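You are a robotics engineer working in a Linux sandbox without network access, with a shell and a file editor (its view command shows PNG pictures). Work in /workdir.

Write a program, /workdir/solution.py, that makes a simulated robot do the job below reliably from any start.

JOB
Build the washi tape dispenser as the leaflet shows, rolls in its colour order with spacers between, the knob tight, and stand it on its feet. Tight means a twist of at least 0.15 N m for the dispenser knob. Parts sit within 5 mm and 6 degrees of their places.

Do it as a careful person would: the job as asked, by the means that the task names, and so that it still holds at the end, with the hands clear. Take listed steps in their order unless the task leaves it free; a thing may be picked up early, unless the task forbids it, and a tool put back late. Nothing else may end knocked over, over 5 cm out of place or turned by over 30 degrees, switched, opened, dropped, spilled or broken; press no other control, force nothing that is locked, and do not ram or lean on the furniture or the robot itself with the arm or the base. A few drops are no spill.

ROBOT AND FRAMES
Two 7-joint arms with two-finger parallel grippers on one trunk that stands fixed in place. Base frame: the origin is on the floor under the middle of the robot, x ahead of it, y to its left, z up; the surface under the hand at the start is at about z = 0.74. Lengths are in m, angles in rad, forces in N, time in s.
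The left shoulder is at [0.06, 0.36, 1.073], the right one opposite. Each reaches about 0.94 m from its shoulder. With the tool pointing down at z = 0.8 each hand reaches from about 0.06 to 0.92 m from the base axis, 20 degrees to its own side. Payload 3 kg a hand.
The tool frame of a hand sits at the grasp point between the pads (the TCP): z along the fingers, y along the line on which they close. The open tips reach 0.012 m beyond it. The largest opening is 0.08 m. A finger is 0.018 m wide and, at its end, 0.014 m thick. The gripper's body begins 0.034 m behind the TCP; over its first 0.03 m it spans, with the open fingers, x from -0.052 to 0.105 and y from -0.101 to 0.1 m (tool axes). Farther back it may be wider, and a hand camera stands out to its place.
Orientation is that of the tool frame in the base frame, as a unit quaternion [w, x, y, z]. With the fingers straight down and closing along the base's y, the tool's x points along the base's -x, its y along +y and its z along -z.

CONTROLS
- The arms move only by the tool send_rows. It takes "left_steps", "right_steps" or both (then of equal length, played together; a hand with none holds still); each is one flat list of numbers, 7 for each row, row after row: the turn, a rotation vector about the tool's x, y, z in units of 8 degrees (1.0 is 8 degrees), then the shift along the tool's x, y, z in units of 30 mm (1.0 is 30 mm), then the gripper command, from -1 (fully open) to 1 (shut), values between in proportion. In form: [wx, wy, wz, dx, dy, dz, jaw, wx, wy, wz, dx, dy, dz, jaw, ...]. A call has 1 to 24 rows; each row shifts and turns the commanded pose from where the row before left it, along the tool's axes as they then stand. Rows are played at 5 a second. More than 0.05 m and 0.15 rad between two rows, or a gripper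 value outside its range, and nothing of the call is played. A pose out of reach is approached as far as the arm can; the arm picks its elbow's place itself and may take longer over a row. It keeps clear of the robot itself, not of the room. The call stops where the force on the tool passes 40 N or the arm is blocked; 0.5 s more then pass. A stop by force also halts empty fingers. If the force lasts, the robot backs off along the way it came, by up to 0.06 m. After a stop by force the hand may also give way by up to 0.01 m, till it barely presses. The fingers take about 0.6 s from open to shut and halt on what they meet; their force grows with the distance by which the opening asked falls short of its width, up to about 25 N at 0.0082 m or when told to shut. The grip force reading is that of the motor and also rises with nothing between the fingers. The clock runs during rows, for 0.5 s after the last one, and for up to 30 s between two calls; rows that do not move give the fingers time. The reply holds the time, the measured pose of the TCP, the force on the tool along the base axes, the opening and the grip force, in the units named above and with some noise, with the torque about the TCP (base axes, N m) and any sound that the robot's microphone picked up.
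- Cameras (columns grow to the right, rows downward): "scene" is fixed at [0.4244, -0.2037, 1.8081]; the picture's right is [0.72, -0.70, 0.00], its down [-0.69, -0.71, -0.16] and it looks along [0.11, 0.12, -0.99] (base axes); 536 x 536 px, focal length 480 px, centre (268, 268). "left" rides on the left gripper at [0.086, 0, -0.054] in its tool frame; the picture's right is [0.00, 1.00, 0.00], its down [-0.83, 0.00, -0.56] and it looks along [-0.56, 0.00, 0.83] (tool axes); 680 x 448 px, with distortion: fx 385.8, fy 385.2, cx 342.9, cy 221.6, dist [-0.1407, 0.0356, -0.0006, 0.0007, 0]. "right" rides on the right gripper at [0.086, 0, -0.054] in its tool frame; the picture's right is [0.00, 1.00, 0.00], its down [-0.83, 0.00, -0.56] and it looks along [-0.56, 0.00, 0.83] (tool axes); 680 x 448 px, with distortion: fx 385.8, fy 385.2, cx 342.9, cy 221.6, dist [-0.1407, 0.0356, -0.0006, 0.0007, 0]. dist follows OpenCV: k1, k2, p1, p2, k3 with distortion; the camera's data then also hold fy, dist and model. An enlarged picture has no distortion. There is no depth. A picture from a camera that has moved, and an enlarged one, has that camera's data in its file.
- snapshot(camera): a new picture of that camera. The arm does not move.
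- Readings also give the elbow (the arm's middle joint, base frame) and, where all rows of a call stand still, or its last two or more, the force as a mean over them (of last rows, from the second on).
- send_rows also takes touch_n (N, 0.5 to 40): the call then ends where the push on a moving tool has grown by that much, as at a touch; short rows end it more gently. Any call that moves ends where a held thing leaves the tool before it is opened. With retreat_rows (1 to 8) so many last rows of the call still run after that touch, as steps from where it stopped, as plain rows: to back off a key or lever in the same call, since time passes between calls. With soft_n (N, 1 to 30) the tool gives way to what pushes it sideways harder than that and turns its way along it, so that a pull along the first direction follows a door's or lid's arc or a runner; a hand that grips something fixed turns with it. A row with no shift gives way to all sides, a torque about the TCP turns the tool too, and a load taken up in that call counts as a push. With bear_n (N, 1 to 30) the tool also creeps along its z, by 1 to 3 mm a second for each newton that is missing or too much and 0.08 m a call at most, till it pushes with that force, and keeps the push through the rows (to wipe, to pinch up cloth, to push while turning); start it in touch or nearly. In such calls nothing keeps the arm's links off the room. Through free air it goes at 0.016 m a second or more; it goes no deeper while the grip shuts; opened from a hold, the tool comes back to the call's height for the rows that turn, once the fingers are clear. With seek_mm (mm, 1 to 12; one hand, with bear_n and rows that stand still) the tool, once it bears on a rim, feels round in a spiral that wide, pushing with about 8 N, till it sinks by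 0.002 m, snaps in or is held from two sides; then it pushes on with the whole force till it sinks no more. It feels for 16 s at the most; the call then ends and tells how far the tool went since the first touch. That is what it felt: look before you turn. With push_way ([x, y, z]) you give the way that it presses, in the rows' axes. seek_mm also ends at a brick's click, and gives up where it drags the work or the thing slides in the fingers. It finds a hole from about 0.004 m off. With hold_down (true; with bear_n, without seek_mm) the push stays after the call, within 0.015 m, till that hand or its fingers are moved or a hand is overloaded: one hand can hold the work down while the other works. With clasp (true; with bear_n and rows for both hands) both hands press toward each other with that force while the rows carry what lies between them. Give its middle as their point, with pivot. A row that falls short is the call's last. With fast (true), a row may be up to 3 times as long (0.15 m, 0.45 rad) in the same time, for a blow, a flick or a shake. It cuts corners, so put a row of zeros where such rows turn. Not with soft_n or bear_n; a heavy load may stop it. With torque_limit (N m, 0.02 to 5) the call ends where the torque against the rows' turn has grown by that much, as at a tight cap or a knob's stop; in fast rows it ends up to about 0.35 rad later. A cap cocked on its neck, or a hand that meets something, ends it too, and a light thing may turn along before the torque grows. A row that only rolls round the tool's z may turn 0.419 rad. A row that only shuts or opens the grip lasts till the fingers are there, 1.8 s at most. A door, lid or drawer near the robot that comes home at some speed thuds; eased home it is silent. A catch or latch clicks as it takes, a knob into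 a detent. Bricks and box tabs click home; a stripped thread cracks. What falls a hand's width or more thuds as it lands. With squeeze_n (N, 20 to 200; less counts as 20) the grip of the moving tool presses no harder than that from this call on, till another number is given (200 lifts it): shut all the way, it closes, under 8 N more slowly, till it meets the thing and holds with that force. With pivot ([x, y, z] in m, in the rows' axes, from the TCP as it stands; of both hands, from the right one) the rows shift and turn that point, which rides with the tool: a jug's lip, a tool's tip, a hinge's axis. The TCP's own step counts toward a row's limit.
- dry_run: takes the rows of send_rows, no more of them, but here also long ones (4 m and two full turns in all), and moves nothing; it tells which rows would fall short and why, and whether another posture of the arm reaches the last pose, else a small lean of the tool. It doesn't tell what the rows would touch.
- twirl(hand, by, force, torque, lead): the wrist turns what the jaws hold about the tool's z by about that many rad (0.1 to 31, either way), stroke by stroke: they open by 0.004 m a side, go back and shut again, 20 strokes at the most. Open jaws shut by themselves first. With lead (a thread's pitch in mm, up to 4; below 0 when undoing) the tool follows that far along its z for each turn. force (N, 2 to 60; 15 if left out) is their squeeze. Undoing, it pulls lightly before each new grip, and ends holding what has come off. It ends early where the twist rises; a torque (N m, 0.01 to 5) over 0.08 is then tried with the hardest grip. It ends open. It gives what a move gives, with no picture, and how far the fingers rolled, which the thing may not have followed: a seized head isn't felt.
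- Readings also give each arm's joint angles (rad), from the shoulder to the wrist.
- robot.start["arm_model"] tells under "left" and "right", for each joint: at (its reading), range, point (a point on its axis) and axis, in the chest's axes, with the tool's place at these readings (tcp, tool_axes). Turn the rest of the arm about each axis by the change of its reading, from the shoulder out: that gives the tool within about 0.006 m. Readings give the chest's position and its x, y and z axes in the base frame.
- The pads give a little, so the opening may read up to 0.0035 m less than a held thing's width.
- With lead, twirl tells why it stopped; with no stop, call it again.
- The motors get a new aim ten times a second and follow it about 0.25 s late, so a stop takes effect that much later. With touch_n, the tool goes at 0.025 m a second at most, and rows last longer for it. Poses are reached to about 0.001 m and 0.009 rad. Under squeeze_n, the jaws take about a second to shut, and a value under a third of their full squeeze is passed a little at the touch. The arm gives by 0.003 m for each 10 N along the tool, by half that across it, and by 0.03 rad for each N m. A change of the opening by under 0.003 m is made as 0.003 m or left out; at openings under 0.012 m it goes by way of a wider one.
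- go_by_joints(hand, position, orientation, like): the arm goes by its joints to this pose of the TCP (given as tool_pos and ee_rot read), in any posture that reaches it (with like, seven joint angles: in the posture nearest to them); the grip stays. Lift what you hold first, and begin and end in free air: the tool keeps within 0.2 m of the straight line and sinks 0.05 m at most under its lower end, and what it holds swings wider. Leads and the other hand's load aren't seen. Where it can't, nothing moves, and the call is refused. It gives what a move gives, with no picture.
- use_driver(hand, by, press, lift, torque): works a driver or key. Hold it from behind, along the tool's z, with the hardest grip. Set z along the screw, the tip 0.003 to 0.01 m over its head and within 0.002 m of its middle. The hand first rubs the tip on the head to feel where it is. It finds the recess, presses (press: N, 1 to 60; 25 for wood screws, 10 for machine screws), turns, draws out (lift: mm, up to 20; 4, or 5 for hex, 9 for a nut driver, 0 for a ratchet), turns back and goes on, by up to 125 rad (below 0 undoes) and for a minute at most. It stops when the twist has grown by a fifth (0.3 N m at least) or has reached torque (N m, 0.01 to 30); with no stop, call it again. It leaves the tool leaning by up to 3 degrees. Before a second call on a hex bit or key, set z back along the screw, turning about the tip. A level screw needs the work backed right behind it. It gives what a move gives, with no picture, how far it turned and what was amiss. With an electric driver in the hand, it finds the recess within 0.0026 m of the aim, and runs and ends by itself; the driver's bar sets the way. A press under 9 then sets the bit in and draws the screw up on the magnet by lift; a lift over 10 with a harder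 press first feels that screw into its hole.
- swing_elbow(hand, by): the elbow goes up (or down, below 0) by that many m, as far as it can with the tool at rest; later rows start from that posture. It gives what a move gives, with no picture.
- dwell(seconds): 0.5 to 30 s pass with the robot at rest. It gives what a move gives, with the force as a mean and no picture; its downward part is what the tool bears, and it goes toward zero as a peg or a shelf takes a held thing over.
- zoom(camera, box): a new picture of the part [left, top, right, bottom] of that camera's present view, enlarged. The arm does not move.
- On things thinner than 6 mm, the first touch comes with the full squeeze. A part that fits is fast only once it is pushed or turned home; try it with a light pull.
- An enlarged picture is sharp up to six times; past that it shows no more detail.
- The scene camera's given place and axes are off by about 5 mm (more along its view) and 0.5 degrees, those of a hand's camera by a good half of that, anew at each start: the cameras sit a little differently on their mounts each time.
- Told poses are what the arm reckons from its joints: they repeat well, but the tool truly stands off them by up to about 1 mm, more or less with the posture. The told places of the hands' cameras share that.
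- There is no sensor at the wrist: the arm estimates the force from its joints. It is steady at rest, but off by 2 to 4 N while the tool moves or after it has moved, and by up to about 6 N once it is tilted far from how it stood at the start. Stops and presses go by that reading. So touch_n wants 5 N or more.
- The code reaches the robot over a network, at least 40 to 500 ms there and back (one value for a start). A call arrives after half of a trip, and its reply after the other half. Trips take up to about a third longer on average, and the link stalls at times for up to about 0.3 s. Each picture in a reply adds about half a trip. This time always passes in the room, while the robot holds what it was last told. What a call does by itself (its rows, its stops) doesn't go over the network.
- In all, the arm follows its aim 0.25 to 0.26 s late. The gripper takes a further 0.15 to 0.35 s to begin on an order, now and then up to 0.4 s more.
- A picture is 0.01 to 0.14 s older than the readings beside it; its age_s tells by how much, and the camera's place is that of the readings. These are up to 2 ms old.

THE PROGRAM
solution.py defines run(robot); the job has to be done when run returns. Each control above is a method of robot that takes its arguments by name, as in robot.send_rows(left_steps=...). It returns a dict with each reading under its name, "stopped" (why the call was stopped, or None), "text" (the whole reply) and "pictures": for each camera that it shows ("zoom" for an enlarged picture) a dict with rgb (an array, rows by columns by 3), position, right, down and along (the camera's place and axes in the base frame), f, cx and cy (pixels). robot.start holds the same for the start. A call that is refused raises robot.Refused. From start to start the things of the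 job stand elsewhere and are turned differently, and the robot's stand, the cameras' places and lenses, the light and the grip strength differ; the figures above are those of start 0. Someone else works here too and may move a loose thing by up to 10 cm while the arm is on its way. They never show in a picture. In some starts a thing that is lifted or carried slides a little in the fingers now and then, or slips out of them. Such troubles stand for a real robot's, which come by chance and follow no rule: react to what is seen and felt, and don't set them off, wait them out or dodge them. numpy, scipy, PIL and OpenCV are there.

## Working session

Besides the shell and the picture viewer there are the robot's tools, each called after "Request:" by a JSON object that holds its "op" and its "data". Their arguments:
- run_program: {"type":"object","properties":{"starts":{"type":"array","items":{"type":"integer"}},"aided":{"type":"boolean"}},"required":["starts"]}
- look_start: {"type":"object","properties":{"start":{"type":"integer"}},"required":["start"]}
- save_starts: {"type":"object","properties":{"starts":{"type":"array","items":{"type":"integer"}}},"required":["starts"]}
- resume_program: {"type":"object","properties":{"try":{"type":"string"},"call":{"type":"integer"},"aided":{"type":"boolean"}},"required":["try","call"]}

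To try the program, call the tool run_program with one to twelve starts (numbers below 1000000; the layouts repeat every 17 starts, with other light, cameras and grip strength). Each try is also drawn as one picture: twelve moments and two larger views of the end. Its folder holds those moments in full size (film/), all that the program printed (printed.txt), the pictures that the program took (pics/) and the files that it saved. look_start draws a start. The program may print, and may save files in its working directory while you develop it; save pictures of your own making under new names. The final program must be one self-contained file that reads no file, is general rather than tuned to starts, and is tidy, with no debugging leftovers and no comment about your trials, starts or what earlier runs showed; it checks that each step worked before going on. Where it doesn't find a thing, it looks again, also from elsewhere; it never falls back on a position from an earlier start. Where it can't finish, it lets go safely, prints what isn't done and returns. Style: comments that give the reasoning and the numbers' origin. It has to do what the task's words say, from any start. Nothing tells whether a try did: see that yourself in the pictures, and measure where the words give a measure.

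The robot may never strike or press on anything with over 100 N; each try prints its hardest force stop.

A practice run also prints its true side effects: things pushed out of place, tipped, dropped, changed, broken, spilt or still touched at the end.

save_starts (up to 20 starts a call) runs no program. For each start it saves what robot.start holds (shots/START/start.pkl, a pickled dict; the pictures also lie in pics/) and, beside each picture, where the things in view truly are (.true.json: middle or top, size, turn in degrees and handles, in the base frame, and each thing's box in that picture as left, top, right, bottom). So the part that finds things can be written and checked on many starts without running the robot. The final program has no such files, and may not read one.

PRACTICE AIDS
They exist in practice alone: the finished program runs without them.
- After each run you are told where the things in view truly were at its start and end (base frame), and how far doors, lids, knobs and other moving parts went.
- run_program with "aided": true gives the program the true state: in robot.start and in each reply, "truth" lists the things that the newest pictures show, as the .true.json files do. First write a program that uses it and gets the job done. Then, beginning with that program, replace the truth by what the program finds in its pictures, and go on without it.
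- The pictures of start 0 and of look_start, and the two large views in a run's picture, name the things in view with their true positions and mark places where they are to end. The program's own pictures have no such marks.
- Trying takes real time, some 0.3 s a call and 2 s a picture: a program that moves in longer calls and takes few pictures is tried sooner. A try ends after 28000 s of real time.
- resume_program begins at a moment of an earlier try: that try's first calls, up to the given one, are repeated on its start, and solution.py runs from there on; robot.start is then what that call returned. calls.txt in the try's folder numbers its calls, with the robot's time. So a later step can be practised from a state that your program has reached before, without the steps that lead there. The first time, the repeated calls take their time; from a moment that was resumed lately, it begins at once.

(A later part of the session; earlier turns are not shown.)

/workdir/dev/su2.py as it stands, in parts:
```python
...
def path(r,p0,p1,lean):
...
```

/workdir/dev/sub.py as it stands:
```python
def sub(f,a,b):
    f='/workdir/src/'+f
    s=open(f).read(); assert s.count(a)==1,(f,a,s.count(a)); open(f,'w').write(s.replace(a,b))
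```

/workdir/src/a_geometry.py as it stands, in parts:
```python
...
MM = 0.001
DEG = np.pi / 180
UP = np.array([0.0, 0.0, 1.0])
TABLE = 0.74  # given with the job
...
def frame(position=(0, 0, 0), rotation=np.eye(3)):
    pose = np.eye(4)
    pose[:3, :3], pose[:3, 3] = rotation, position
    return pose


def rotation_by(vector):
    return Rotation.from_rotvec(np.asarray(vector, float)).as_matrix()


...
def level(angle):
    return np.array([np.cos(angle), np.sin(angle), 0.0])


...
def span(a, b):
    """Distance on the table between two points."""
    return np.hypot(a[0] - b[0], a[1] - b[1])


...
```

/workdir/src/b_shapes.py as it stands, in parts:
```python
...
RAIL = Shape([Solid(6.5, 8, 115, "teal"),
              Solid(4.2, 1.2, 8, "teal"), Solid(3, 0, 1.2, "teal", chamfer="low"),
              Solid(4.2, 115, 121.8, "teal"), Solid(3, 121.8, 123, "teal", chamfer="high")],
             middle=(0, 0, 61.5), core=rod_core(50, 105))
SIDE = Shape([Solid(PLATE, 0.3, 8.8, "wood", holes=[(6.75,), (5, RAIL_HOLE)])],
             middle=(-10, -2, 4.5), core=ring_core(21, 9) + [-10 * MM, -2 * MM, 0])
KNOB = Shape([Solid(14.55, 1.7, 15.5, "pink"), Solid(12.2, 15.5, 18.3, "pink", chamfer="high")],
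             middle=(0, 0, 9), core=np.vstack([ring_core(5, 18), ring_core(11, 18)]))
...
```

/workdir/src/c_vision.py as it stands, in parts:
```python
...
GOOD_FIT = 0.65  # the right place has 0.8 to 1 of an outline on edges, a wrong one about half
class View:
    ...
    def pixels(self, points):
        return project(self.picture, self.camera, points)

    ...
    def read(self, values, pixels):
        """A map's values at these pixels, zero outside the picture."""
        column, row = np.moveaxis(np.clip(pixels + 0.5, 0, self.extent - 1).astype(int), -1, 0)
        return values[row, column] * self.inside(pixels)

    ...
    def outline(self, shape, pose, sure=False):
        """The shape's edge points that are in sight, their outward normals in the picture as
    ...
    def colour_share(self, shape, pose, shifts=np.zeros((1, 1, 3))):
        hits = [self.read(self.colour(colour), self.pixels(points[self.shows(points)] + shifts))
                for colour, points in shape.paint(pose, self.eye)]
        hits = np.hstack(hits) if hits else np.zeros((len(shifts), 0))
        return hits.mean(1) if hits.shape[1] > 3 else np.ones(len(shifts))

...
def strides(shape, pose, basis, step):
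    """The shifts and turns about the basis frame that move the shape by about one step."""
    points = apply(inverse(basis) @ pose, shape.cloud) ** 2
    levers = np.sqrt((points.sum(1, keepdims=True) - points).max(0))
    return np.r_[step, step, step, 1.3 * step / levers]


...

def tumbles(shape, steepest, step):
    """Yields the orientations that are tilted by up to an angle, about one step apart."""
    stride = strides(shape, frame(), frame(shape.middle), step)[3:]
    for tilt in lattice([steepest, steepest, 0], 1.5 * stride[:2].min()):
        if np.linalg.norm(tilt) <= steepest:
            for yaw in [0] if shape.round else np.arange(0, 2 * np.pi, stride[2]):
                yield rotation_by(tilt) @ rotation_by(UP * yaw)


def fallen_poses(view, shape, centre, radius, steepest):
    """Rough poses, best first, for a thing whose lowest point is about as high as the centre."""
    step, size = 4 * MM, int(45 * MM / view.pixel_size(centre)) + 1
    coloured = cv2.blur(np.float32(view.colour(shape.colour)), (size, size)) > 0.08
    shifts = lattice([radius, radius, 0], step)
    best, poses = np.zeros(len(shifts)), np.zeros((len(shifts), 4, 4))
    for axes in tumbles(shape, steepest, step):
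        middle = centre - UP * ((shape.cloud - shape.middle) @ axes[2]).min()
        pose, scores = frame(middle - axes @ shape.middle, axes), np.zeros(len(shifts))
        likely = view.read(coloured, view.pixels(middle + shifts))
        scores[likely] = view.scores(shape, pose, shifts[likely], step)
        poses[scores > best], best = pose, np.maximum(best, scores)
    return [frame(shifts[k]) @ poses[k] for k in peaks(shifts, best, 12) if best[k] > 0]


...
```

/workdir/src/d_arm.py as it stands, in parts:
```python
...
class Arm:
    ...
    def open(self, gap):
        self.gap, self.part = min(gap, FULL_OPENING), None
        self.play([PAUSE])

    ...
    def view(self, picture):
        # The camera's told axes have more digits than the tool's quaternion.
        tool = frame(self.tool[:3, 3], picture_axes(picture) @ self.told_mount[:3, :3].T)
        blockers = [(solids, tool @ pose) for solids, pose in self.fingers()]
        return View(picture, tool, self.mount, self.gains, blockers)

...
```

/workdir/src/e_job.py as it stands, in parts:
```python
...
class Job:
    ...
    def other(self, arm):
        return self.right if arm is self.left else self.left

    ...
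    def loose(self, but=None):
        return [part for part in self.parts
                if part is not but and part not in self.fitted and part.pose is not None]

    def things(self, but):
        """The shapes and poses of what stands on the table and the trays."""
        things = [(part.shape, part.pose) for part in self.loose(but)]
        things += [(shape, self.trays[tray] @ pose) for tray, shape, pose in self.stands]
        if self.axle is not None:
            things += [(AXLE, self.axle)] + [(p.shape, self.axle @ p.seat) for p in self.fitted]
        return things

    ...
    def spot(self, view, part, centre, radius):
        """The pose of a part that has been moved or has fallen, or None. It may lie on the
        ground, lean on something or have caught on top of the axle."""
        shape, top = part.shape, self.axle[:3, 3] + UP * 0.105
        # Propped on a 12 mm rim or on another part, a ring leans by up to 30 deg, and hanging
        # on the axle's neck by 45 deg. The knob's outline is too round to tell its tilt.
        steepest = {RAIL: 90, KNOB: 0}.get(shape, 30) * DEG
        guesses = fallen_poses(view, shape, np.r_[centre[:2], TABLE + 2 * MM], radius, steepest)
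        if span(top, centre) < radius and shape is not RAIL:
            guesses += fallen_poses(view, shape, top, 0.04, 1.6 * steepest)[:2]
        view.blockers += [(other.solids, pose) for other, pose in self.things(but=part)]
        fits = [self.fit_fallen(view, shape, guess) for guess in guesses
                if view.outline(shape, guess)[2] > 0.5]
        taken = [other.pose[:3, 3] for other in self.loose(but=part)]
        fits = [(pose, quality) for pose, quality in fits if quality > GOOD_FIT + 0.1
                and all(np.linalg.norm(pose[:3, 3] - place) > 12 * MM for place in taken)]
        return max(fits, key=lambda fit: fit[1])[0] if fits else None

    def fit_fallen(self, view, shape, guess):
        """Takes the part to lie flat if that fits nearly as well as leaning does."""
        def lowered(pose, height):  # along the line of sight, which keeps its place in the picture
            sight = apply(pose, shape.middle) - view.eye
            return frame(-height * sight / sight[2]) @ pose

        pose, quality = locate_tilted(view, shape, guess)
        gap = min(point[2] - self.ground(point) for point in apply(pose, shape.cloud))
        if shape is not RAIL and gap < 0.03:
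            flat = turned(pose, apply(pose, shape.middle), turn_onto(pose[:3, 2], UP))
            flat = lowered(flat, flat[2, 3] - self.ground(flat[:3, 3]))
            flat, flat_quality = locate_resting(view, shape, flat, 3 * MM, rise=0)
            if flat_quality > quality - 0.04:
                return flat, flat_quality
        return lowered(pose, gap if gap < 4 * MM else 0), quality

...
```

```bash
cd /workdir && python - <<'E'
import sys,re; sys.path.insert(0,'dev')
from sub import sub
sub('c_vision.py','''        likely = view.read(coloured, view.pixels(middle + shifts))
''','''        likely = np.flatnonzero(view.read(coloured, view.pixels(middle + shifts)))
        likely = likely[view.colour_share(shape, pose, shifts[likely, None]) > 0.6]
''')
sub('e_job.py',"steepest = {RAIL: 90, KNOB: 0}.get(shape, 30) * DEG","steepest = {RAIL: 90, SIDE: 0, KNOB: 0}.get(shape, 30) * DEG")
E
timeout 570 python dev/fall_test.py "'rail' in name or 'side' in name" 0
```

```text
3 0 side z756 t0 err [ 5.6 -1.1 -7.5] tilt 0 q 0.96 123s   <<<<<
7 0 rail z820 t22 err [ 6.6 -1.8 -6.2] tilt 23 q 0.94 16s   <<<<<
12 1 side z756 t0 err [ 4.4  2.5 -7.5] tilt 0 q 0.96 64s   <<<<<
16 1 rail z747 t90 NONE 19s   <<<<<
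20 10 side z753 t18 err [ 0.2 -0.6 -0.5] tilt 18 q 0.99 87s 
23 10 rail z755 t100 err [-27.7  11.6  34.3] tilt 40 q 0.38 21s   <<<<<
28 2 side z866 t39 err [0.5 0.8 0.1] tilt 39 q 0.84 58s 
32 2 rail z747 t90 NONE 20s   <<<<<
36 3 side z753 t18 err [-0.2 -0.7 -0.5] tilt 18 q 0.99 81s 
40 3 rail z754 t98 err [-2.5 -2.8  3.1] tilt 78 q 0.52 21s 
44 4 side z756 t0 err [ 5.1  1.9 -7.5] tilt 0 q 0.94 111s   <<<<<
47 4 rail z819 t21 err [143.2 -45.3 -42.8] tilt 57 q 0.90 16s   <<<<<
51 6 side z756 t0 err [ 5.8  0.2 -7.5] tilt 0 q 0.99 130s   <<<<<
55 6 rail z746 t90 err [0.4 0.8 0.9] tilt 90 q 0.92 11s 
59 7 side z744 t0 err [0.7 0.3 0.5] tilt 0 q 0.97 65s 
63 7 rail z819 t17 err [-28.8  -2.3 -27.1] tilt 42 q 0.00 14s   <<<<<
68 8 side z754 t10 err [-0.7 -0.  -0.9] tilt 10 q 0.94 103s 
72 8 rail z751 t90 NONE 19s   <<<<<
75 9 side z756 t0 err [ 6.   1.7 -7.5] tilt 0 q 0.98 79s   <<<<<
78 9 rail z752 t96 NONE 14s   <<<<<
```

View /workdir/view/rep.png

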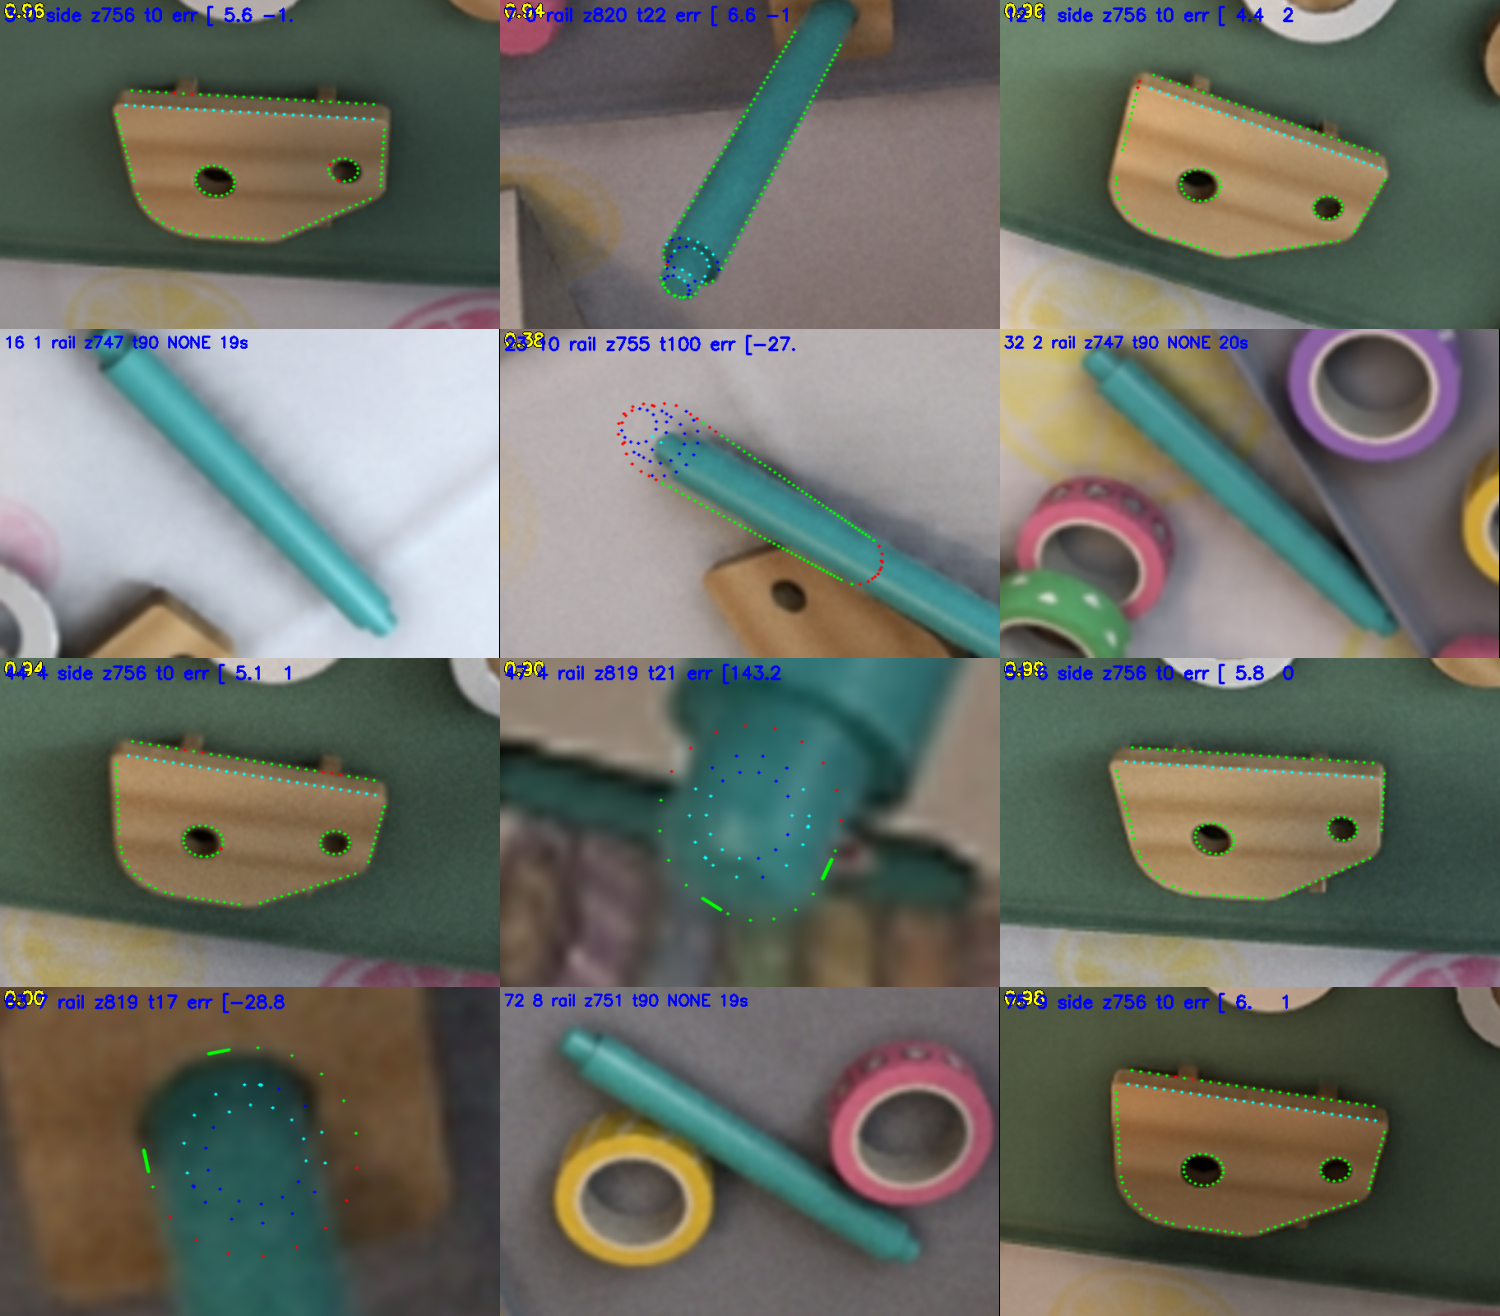

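```bash
cd /workdir && python - <<'E'
import sys,re; sys.path.insert(0,'dev')
from sub import sub
s=open('src/c_vision.py').read()
a=s.index('def tumbles'); b=s.index('def fallen_poses')
s=s[:a]+'''def tumbles(shape, tilts, step):
    """Yields the orientations that have one of these tilts (deg), about a step apart."""
    stride = strides(shape, frame(), frame(shape.middle), step)[3:]
    yaws = [0] if shape.round else np.arange(0, 2 * np.pi, stride[2])
    for tilt in np.array(tilts) * DEG:
        count = 1 + int(2 * np.pi * np.sin(tilt) / stride[:2].min())
        for way, yaw in itertools.product(np.arange(count) * 2 * np.pi / count, yaws):
            yield rotation_by(level(way) * tilt) @ rotation_by(UP * yaw)


'''+s[b:]
s=s.replace("def fallen_poses(view, shape, centre, radius, steepest)","def fallen_poses(view, shape, centre, radius, tilts)").replace("tumbles(shape, steepest, step)","tumbles(shape, tilts, step)")
open('src/c_vision.py','w').write(s)
s=open('src/e_job.py').read()
a=s.index("        # Propped on a 12 mm rim"); b=s.index('    def fit_fallen')
s=s[:a]+'''        # Propped on a 12 mm rim or on another part, a ring leans by up to 30 deg; it hangs on the
        # axle's neck at 40 deg. The rail lies or leans in its block. The fit takes up 15 deg more.
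        tilts = (0, 13, 26) if part.is_ring else (0, 7, 14, 21, 90) if shape is RAIL else (0,)
        guesses = fallen_poses(view, shape, np.r_[centre[:2], TABLE + 2 * MM], radius, tilts)
        if span(top, centre) < radius and shape is not RAIL:
            guesses += fallen_poses(view, shape, top, 0.04, (0, 20, 40) if part.is_ring else (0,))[:2]
        view.blockers += [(other.solids, pose) for other, pose in self.things(but=part)]
        taken = [other.pose[:3, 3] for other in self.loose(but=part)]
        best, best_quality = None, GOOD_FIT + 0.1  # with so much freedom, wrong fits do better too
        for guess in guesses:
            if best_quality < 0.92 and view.outline(shape, guess)[2] > 0.5:
                pose, quality = self.fit_fallen(view, shape, guess)
                if quality > best_quality and all(span(pose[:3, 3], t) > 12 * MM for t in taken):
                    best, best_quality = pose, quality
        return best

'''+s[b:]
open('src/e_job.py','w').write(s)
E
timeout 570 python dev/fall_test.py "'rail' in name or 'side' in name" 0
```

```text
3 0 side z756 t0 err [ 5.6 -1.1 -7.5] tilt 0 q 0.96 21s   <<<<<
7 0 rail z820 t22 err [ 7.  -1.9 -6.4] tilt 23 q 0.95 2s   <<<<<
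12 1 side z756 t0 err [ 4.4  2.5 -7.5] tilt 0 q 0.96 11s   <<<<<
16 1 rail z747 t90 err [-2.8 -1.5  3.1] tilt 86 q 0.62 11s 
20 10 side z753 t18 err [ 0.2 -0.6 -0.5] tilt 18 q 0.99 15s 
23 10 rail z755 t100 NONE 7s   <<<<<
28 2 side z866 t39 err [0.5 0.8 0.1] tilt 39 q 0.84 54s 
32 2 rail z747 t90 NONE 9s   <<<<<
36 3 side z753 t18 err [-0.2 -0.7 -0.5] tilt 18 q 0.99 15s 
40 3 rail z754 t98 NONE 8s   <<<<<
44 4 side z756 t0 err [ 5.1  1.9 -7.5] tilt 0 q 0.93 8s   <<<<<
47 4 rail z819 t21 err [ 4.8 -0.3 -4.3] tilt 21 q 0.88 16s   <<<<<
51 6 side z756 t0 err [ 5.8  0.2 -7.5] tilt 0 q 0.99 18s   <<<<<
55 6 rail z746 t90 err [0.4 0.8 0.8] tilt 90 q 0.90 6s 
59 7 side z744 t0 err [0.7 0.3 0.5] tilt 0 q 0.97 7s 
63 7 rail z819 t17 NONE 14s   <<<<<
68 8 side z754 t10 err [-0.7 -0.  -0.9] tilt 10 q 0.94 11s 
72 8 rail z751 t90 NONE 10s   <<<<<
75 9 side z756 t0 err [ 6.   1.7 -7.5] tilt 0 q 0.98 9s   <<<<<
78 9 rail z752 t96 NONE 11s   <<<<<
```

View /workdir/view/rep.png

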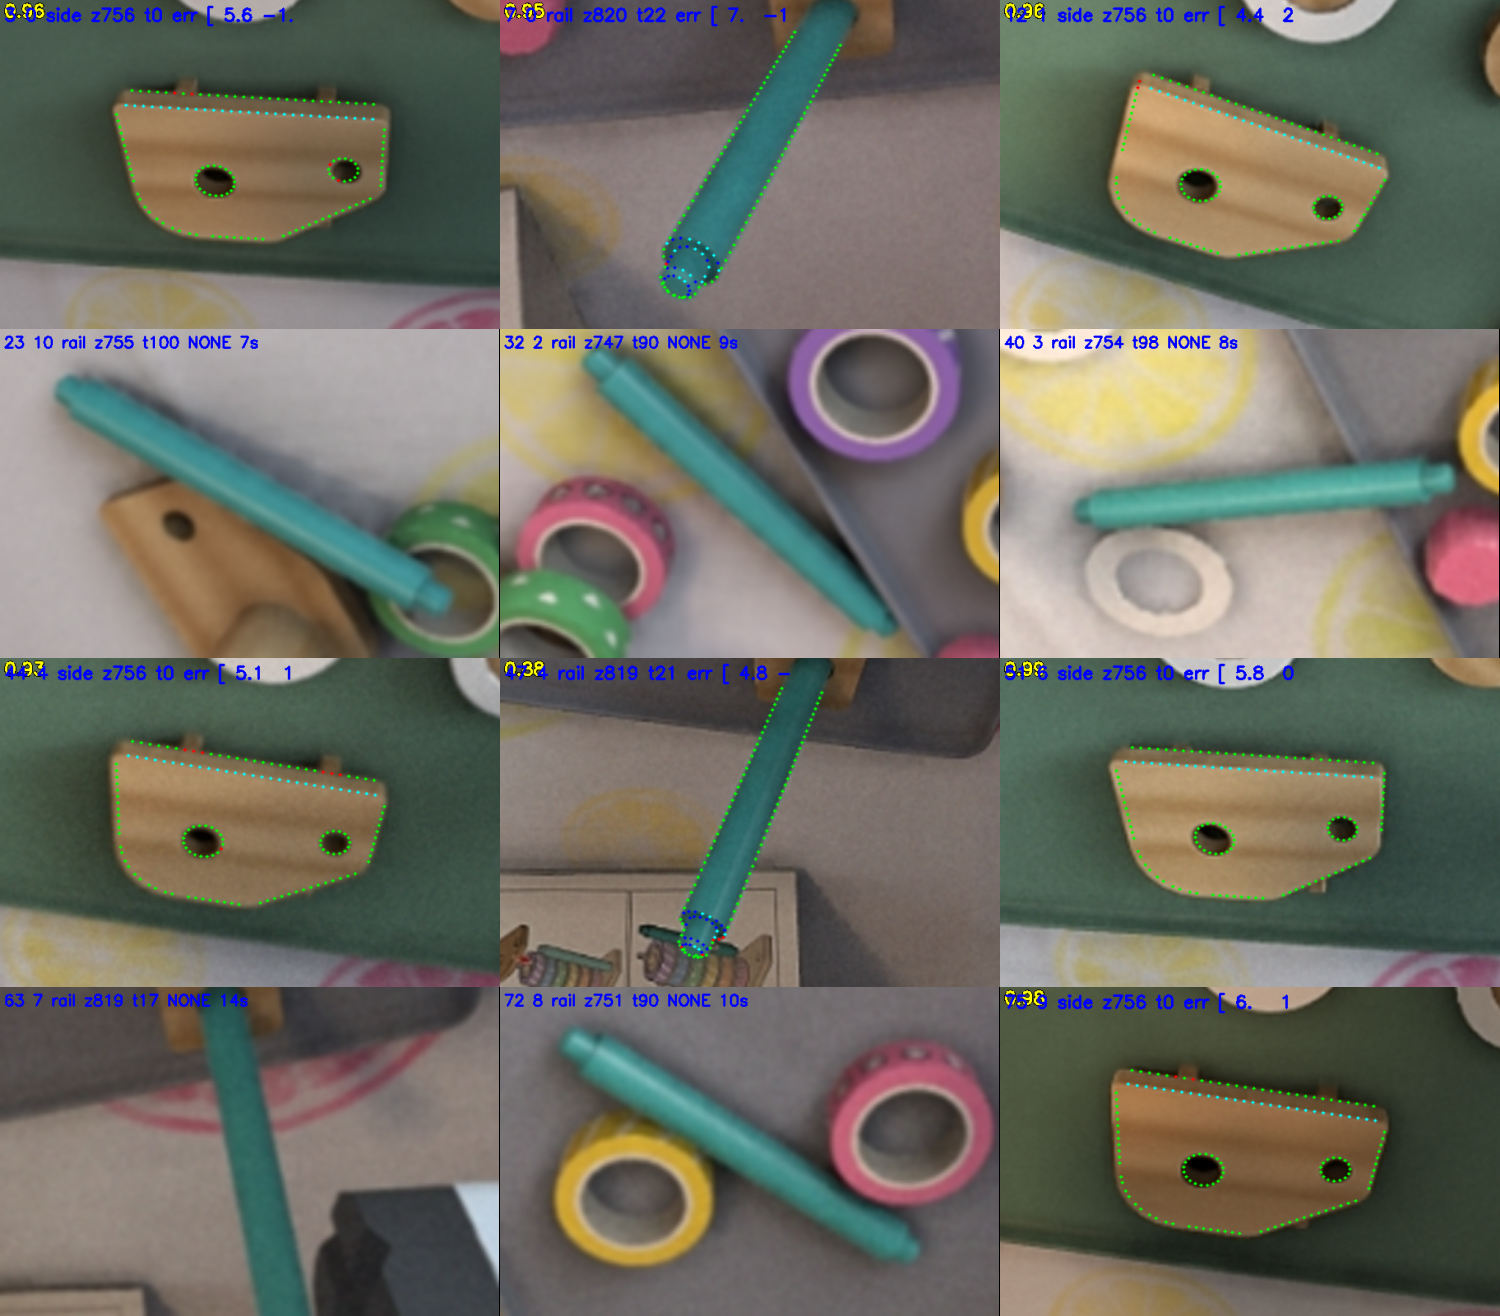

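```bash
cd /workdir && cat mk.sh && wc -l src/* && cat src/a_geometry.py src/b_shapes.py
```

```text
#!/bin/bash
# mk.sh final | mk.sh [try call]
cd /workdir
if [ "$1" = final ]; then cat src/[a-y]_*.py > solution.py
else cat src/[a-z]_*.py > solution.py; [ -n "$1" ] && echo "REPLAY = ('$1', $2)" >> solution.py; fi
python -c "import ast;ast.parse(open('solution.py').read())" && wc -l solution.py
  127 src/a_geometry.py
  194 src/b_shapes.py
  326 src/c_vision.py
  236 src/d_arm.py
  803 src/e_job.py
   90 src/z_dev.py
 1776 total
"""Builds the washi tape dispenser axle up, tightens its knob and stands it on its feet.

Every part is found by fitting its known outline to the pictures of the hand cameras. Before a
part goes on, both the part in the fingers and its seat are measured with the same camera, so
that slides in the grip, moved things and most of the arm's own error drop out.
"""
import contextlib
import copy
import functools
import itertools

import cv2
import numpy as np
from scipy.optimize import least_squares
from scipy.spatial.transform import Rotation

MM = 0.001
DEG = np.pi / 180
UP = np.array([0.0, 0.0, 1.0])
TABLE = 0.74  # given with the job


class Failure(Exception):
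    """A step cannot be completed."""


class Retry(Exception):
    """One attempt at a step has come to nothing; things have to be looked at anew."""


# ---------------------------------------------------------------------------------- geometry

def frame(position=(0, 0, 0), rotation=np.eye(3)):
    pose = np.eye(4)
    pose[:3, :3], pose[:3, 3] = rotation, position
    return pose


def rotation_by(vector):
    return Rotation.from_rotvec(np.asarray(vector, float)).as_matrix()


def rotation_vector(rotation):
    return Rotation.from_matrix(rotation).as_rotvec()


def inverse(pose):
    return frame(-pose[:3, :3].T @ pose[:3, 3], pose[:3, :3].T)


def apply(pose, points):
    return np.asarray(points) @ pose[:3, :3].T + pose[:3, 3]


def nudge(six):
    """The pose for a shift (first three numbers) and a rotation vector (last three)."""
    return frame(six[:3], rotation_by(six[3:]))


def offset(start, goal):
    """The six numbers that nudge one pose onto another."""
    step = inverse(start) @ goal
    return np.r_[step[:3, 3], rotation_vector(step[:3, :3])]


def upright(position, yaw=0.0):
    return frame(position, rotation_by(UP * yaw))


def standing(pose):
    """The pose on the table under this one."""
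    return upright([*pose[:2, 3], TABLE], bearing(pose[:3, 0]))


def raised(pose, height):
    return frame(UP * height) @ pose


def turned(pose, point, vector):
    """The pose after a turn by a rotation vector about a point, both in the base frame."""
    return frame(point, rotation_by(vector)) @ frame(-np.asarray(point)) @ pose


def level(angle):
    return np.array([np.cos(angle), np.sin(angle), 0.0])


def bearing(vector):
    return np.arctan2(vector[1], vector[0])


def wrap(angle):
    return (angle + np.pi) % (2 * np.pi) - np.pi


def span(a, b):
    """Distance on the table between two points."""
    return np.hypot(a[0] - b[0], a[1] - b[1])


def turn_onto(a, b):
    """The shortest rotation vector that takes the unit vector a to b."""
    axis = np.cross(a, b)
    sine = np.linalg.norm(axis)
    return axis / max(sine, 1e-9) * np.arctan2(sine, a @ b)


def discrepancy(a, b):
    """How far two poses differ (m); a turn counts by what it does at 0.1 m."""
    return (np.linalg.norm(a[:3, 3] - b[:3, 3])
            + 0.1 * np.linalg.norm(rotation_vector(a[:3, :3].T @ b[:3, :3])))


def tilt_of(pose):
    return np.arccos(np.clip(pose[2, 2], -1, 1))


def pointing_down(heading, lean=0.0, roll=0.0):
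    """Tool axes with the camera looking toward the heading; lean swings the tips that way."""
    return (rotation_by(UP * heading) @ rotation_by([0, -lean, 0]) @ rotation_by([roll, 0, 0])
            @ np.diag([-1.0, 1.0, -1.0]))


def heading_of(tool):
    return bearing(tool[:3, 1]) - np.pi / 2


# ------------------------------------------------------------------------------------ shapes

def circle(radius, centre=(0, 0)):
    """Points (m) and outward normals of a circle given in mm."""
    angles = np.linspace(0, 2 * np.pi, int(np.clip(3 * radius, 14, 56)), endpoint=False)
    normals = np.column_stack([np.cos(angles), np.sin(angles), 0 * angles])
    return (radius * normals + [*centre, 0]) * MM, normals


def polygon(corners):
    """Points (m) and outward normals along an outline given anticlockwise in mm."""
    corners = np.column_stack([corners, np.zeros(len(corners))])
    points, normals = [], []
    for a, b in zip(corners, np.roll(corners, -1, axis=0)):
        length = np.linalg.norm(b - a)
        clear = min(0.3, 4 / length)  # the real corners are rounded
        for share in np.linspace(clear, 1 - clear, int(np.clip(length / 3, 2, 40))):
            points.append((a + share * (b - a)) * MM)
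            normals.append(np.cross(b - a, UP) / length)
    return np.array(points), np.array(normals)


class Solid:
    """A convex prism along z, in mm: round for a radius, else with the given corners.

    A chamfer is a prism of its smaller radius; only the rim at its free end is a real edge.
    Faint holes have the same colour on both sides of their rim.
    """

    def __init__(self, outline, low, high, colour=None, holes=(), faint=(), chamfer=None):
        self.radius = outline * MM if np.isscalar(outline) else None
        self.centre = np.zeros(3)
        self.rim, self.normals = circle(outline) if self.radius else polygon(outline)
        self.low, self.high, self.colour, self.chamfer = low * MM, high * MM, colour, chamfer
        self.holes, self.sure_holes = [circle(*hole) for hole in (*holes, *faint)], len(holes)
        sides = np.unique(self.normals.round(6), axis=0, return_index=True)[1]
        self.planes = np.vstack([self.normals[sides], UP, -UP])
        self.limits = np.r_[(self.rim * self.normals).sum(1)[sides], self.high, -self.low]

    def shifted(self, shift):
        other, flat = copy.copy(self), shift * [1, 1, 0]
        other.centre, other.rim = self.centre + flat, self.rim + flat
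        other.low, other.high = self.low + shift[2], self.high + shift[2]
        other.holes = [(points + flat, normals) for points, normals in self.holes]
        other.limits = self.limits + self.planes @ shift
        return other

    def hides(self, points, eye, margin):
        """Which points' lines of sight pass through this solid, grown by the margin."""
        rate = (eye - points) @ self.planes.T + 1e-12
        crossing = (self.limits + margin - points @ self.planes.T) / rate
        return np.where(rate < 0, crossing, 0).max(1) < np.where(rate > 0, crossing, 1).min(1)

    def caps(self, eye):
        """The height of each end and whether its face is turned to the eye."""
        caps = {"low": (self.low, eye[2] < self.low), "high": (self.high, eye[2] > self.high)}
        return [caps[self.chamfer]] if self.chamfer else caps.values()

    def edges(self, eye, creases):
        """Yields the edges that the eye sees: points, directions and the way out of the solid.
        A crease, between an end and a wall that are both in sight, shows only in some light."""
        across = ((eye - self.rim) * self.normals).sum(1)
        # The wall has to look 8 mrad (3 pixels) high, or its two edges run together.
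        distinct = (self.high - self.low) * across > 0.008 * np.sum((eye - UP * self.high) ** 2)
        for height, open_to_view in self.caps(eye):
            keep = ((across > 0) != open_to_view) | ((across > 0) & bool(self.chamfer))
            keep |= distinct & open_to_view & creases
            yield self.rim[keep] + UP * height, np.cross(UP, self.normals[keep]), self.normals[keep]
            if open_to_view:
                for points, normals in self.holes[:None if creases else self.sure_holes]:
                    yield points + UP * height, np.cross(UP, normals), -normals
        if self.radius and not self.chamfer:
            count = int(np.clip((self.high - self.low) / (2 * MM), 1, 40))
            axis = self.centre + UP * np.linspace(self.low, self.high, count + 2)[1:-1, None]
            opening = np.arccos(self.radius / max(span(eye, self.centre), self.radius))
            for side in (-opening, opening):
                outward = np.tile(level(bearing(eye - self.centre) + side), (count, 1))
                yield axis + self.radius * outward, np.tile(UP, (count, 1)), outward

    def paint(self, eye):
        """Points that show the colour: near the rim of an open end and on the facing wall."""
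        wall = self.rim[self.normals @ level(bearing(eye - self.centre)) > 0.7][::2]
        face = 0.88 * self.rim[::2] + 0.12 * self.centre
        count = int(np.clip((self.high - self.low) / (7 * MM), 0, 8))
        points = [wall + UP * z for z in np.linspace(self.low, self.high, count + 2)[1:-1]]
        points += [face + UP * z for z, open_to_view in self.caps(eye) if open_to_view]
        return np.vstack(points + [wall[:0]])


class Shape:
    """A rigid thing. Its solids are fitted to pictures; its covers only hide them.

    middle is the point (mm) about which searches turn it. core holds points round that middle
    which show its colour whichever way the thing is turned on the table.
    """

    def __init__(self, solids, covers=(), middle=(0, 0, 0), core=None):
        self.solids, self.covers = list(solids), list(covers)
        self.middle, self.core = np.array(middle) * MM, core
        colours = {solid.colour for solid in self.solids} - {None}
        self.colour = colours.pop() if len(colours) == 1 else None
        self.coaxial = [solid for solid in self.solids if solid.radius and not solid.centre.any()]
        self.round = self.coaxial == self.solids
        self.cloud = np.vstack([solid.rim + UP * height for solid in self.solids
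                                for height in np.linspace(solid.low, solid.high, 4)])

    def unhidden(self, points, eye):
        return ~(hidden(points, eye, self.solids, -0.4 * MM) | hidden(points, eye, self.covers, MM))

    def edges(self, pose, eye, sure):
        """The edges in sight; if sure, only those that part one colour from another."""
        eye, pieces = apply(inverse(pose), eye), []
        for solid in self.solids:
            alike = [other for other in self.solids
                     if sure and other is not solid and other.colour == solid.colour]
            for piece in solid.edges(eye, creases=not sure):
                backed = hidden(piece[0], 2 * piece[0] - eye, alike, -0.4 * MM)
                pieces.append([part[~backed] for part in piece])
        points, *vectors = (np.vstack(part) for part in zip(*pieces))
        keep = self.unhidden(points, eye)
        return apply(pose, points[keep]), *(vector[keep] @ pose[:3, :3].T for vector in vectors)

    def paint(self, pose, eye):
        """The colours in sight, each with the points that should show it."""
        eye = apply(inverse(pose), eye)
        for colour in {solid.colour for solid in self.solids} - {None}:
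            points = np.vstack([s.paint(eye) for s in self.solids if s.colour == colour])
            yield colour, apply(pose, points[self.unhidden(points, eye)])

    def behind(self, covers):
        return Shape(self.solids, self.covers + covers, self.middle / MM, self.core)


def shifted(solids, shift):
    return [solid.shifted(shift) for solid in solids]


def hidden(points, eye, solids, margin):
    """Which points lie behind any of the solids."""
    result = np.zeros(len(points), bool)
    for solid in solids:
        result |= solid.hides(points, eye, margin)
    return result


def ring_core(radius, height):
    return circle(radius)[0][::4] + UP * height * MM


def rod_core(low, high):
    return np.linspace(low, high, 8)[:, None] * UP * MM


# All sizes are in mm and were measured on the parts in calibrated pictures. A part's frame has
# its origin under its own axis. On both plates x points away from the rail, y away from the foot.
PLATE = [(-57, -30), (32, -30), (28, 6.2), (26.5, 12.2), (23.2, 17.9), (18.2, 22.4),
         (12.2, 25.1), (6.1, 26), (-20, 26), (-57, 2)]
FOOT = 30 * MM  # from the axle to the plates' flat edge
RAIL_HOLE = (-44, -8)
BASE = Solid(PLATE, 0.4, 8.6, "wood", holes=[(5, RAIL_HOLE)])  # 9 thick, with eased edges
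COLUMN = Solid(14.45, 9, 114, "wood")
AXLE_TOP = [Solid(12.45, 114, 116, "wood", chamfer="high"),
            Solid(6, 116, 123.4, "wood"), Solid(4.85, 123.4, 124.9, "wood", chamfer="high"),
            Solid(3, 124.9, 134.6), Solid(2, 134.6, 135.8, chamfer="high")]
AXLE_HEIGHT = 136 * MM
AXLE = Shape([COLUMN, BASE, *AXLE_TOP], core=rod_core(25, 105))
# The leaflet's order, from the base plate up.
COLOUR_ORDER = ("pink", "orange", "yellow", "green", "blue", "purple")
# The two circles on a roll's face are the edges of its white core.
ROLLS = {colour: Shape([Solid(22.05, 0, 15, colour, holes=[(16.65,)], faint=[(15.2,)])],
                       middle=(0, 0, 7.5), core=ring_core(19, 15)) for colour in COLOUR_ORDER}
SPACER = Shape([Solid(25, 0, 3, "white", holes=[(15.15,)])],
               middle=(0, 0, 1.5), core=ring_core(20, 3))
RAIL = Shape([Solid(6.5, 8, 115, "teal"),
              Solid(4.2, 1.2, 8, "teal"), Solid(3, 0, 1.2, "teal", chamfer="low"),
              Solid(4.2, 115, 121.8, "teal"), Solid(3, 121.8, 123, "teal", chamfer="high")],
             middle=(0, 0, 61.5), core=rod_core(50, 105))
SIDE = Shape([Solid(PLATE, 0.3, 8.8, "wood", holes=[(6.75,), (5, RAIL_HOLE)])],
             middle=(-10, -2, 4.5), core=ring_core(21, 9) + [-10 * MM, -2 * MM, 0])
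KNOB = Shape([Solid(14.55, 1.7, 15.5, "pink"), Solid(12.2, 15.5, 18.3, "pink", chamfer="high")],
             middle=(0, 0, 9), core=np.vstack([ring_core(5, 18), ring_core(11, 18)]))
TRAY_HALF, TRAY_FLOOR, PEDESTAL = 135 * MM, 4 * MM, 12 * MM
TRAY = Shape([Solid([(-135, -135), (135, -135), (135, 135), (-135, 135)], 0, 12)])
TRAY_RIM = Shape([Solid([(-h, -h), (h, -h), (h, h), (-h, h)], 0, 12) for h in (124, 129, 134)])
# The rail's block and the spacers' pedestals, with heights from the table.
STANDS = {RAIL: Shape([Solid(19, 0, 35)]), SPACER: Shape([Solid(20, 0, 12)])}
RAIL_IN_BLOCK = RAIL.behind(shifted(STANDS[RAIL].solids, -8 * MM * UP))

# Hue and its half width in degrees, then the least and greatest saturation, after white balance.
COLOURS = {"pink": (333, 25, 0.25, 1), "orange": (24, 11, 0.5, 1), "yellow": (48, 11, 0.42, 1),
           "green": (135, 27, 0.27, 1), "blue": (213, 17, 0.3, 1), "purple": (272, 24, 0.2, 1),
           "teal": (179, 17, 0.3, 1), "wood": (31, 14, 0.22, 0.72), "white": (0, 180, 0, 0.2)}
```

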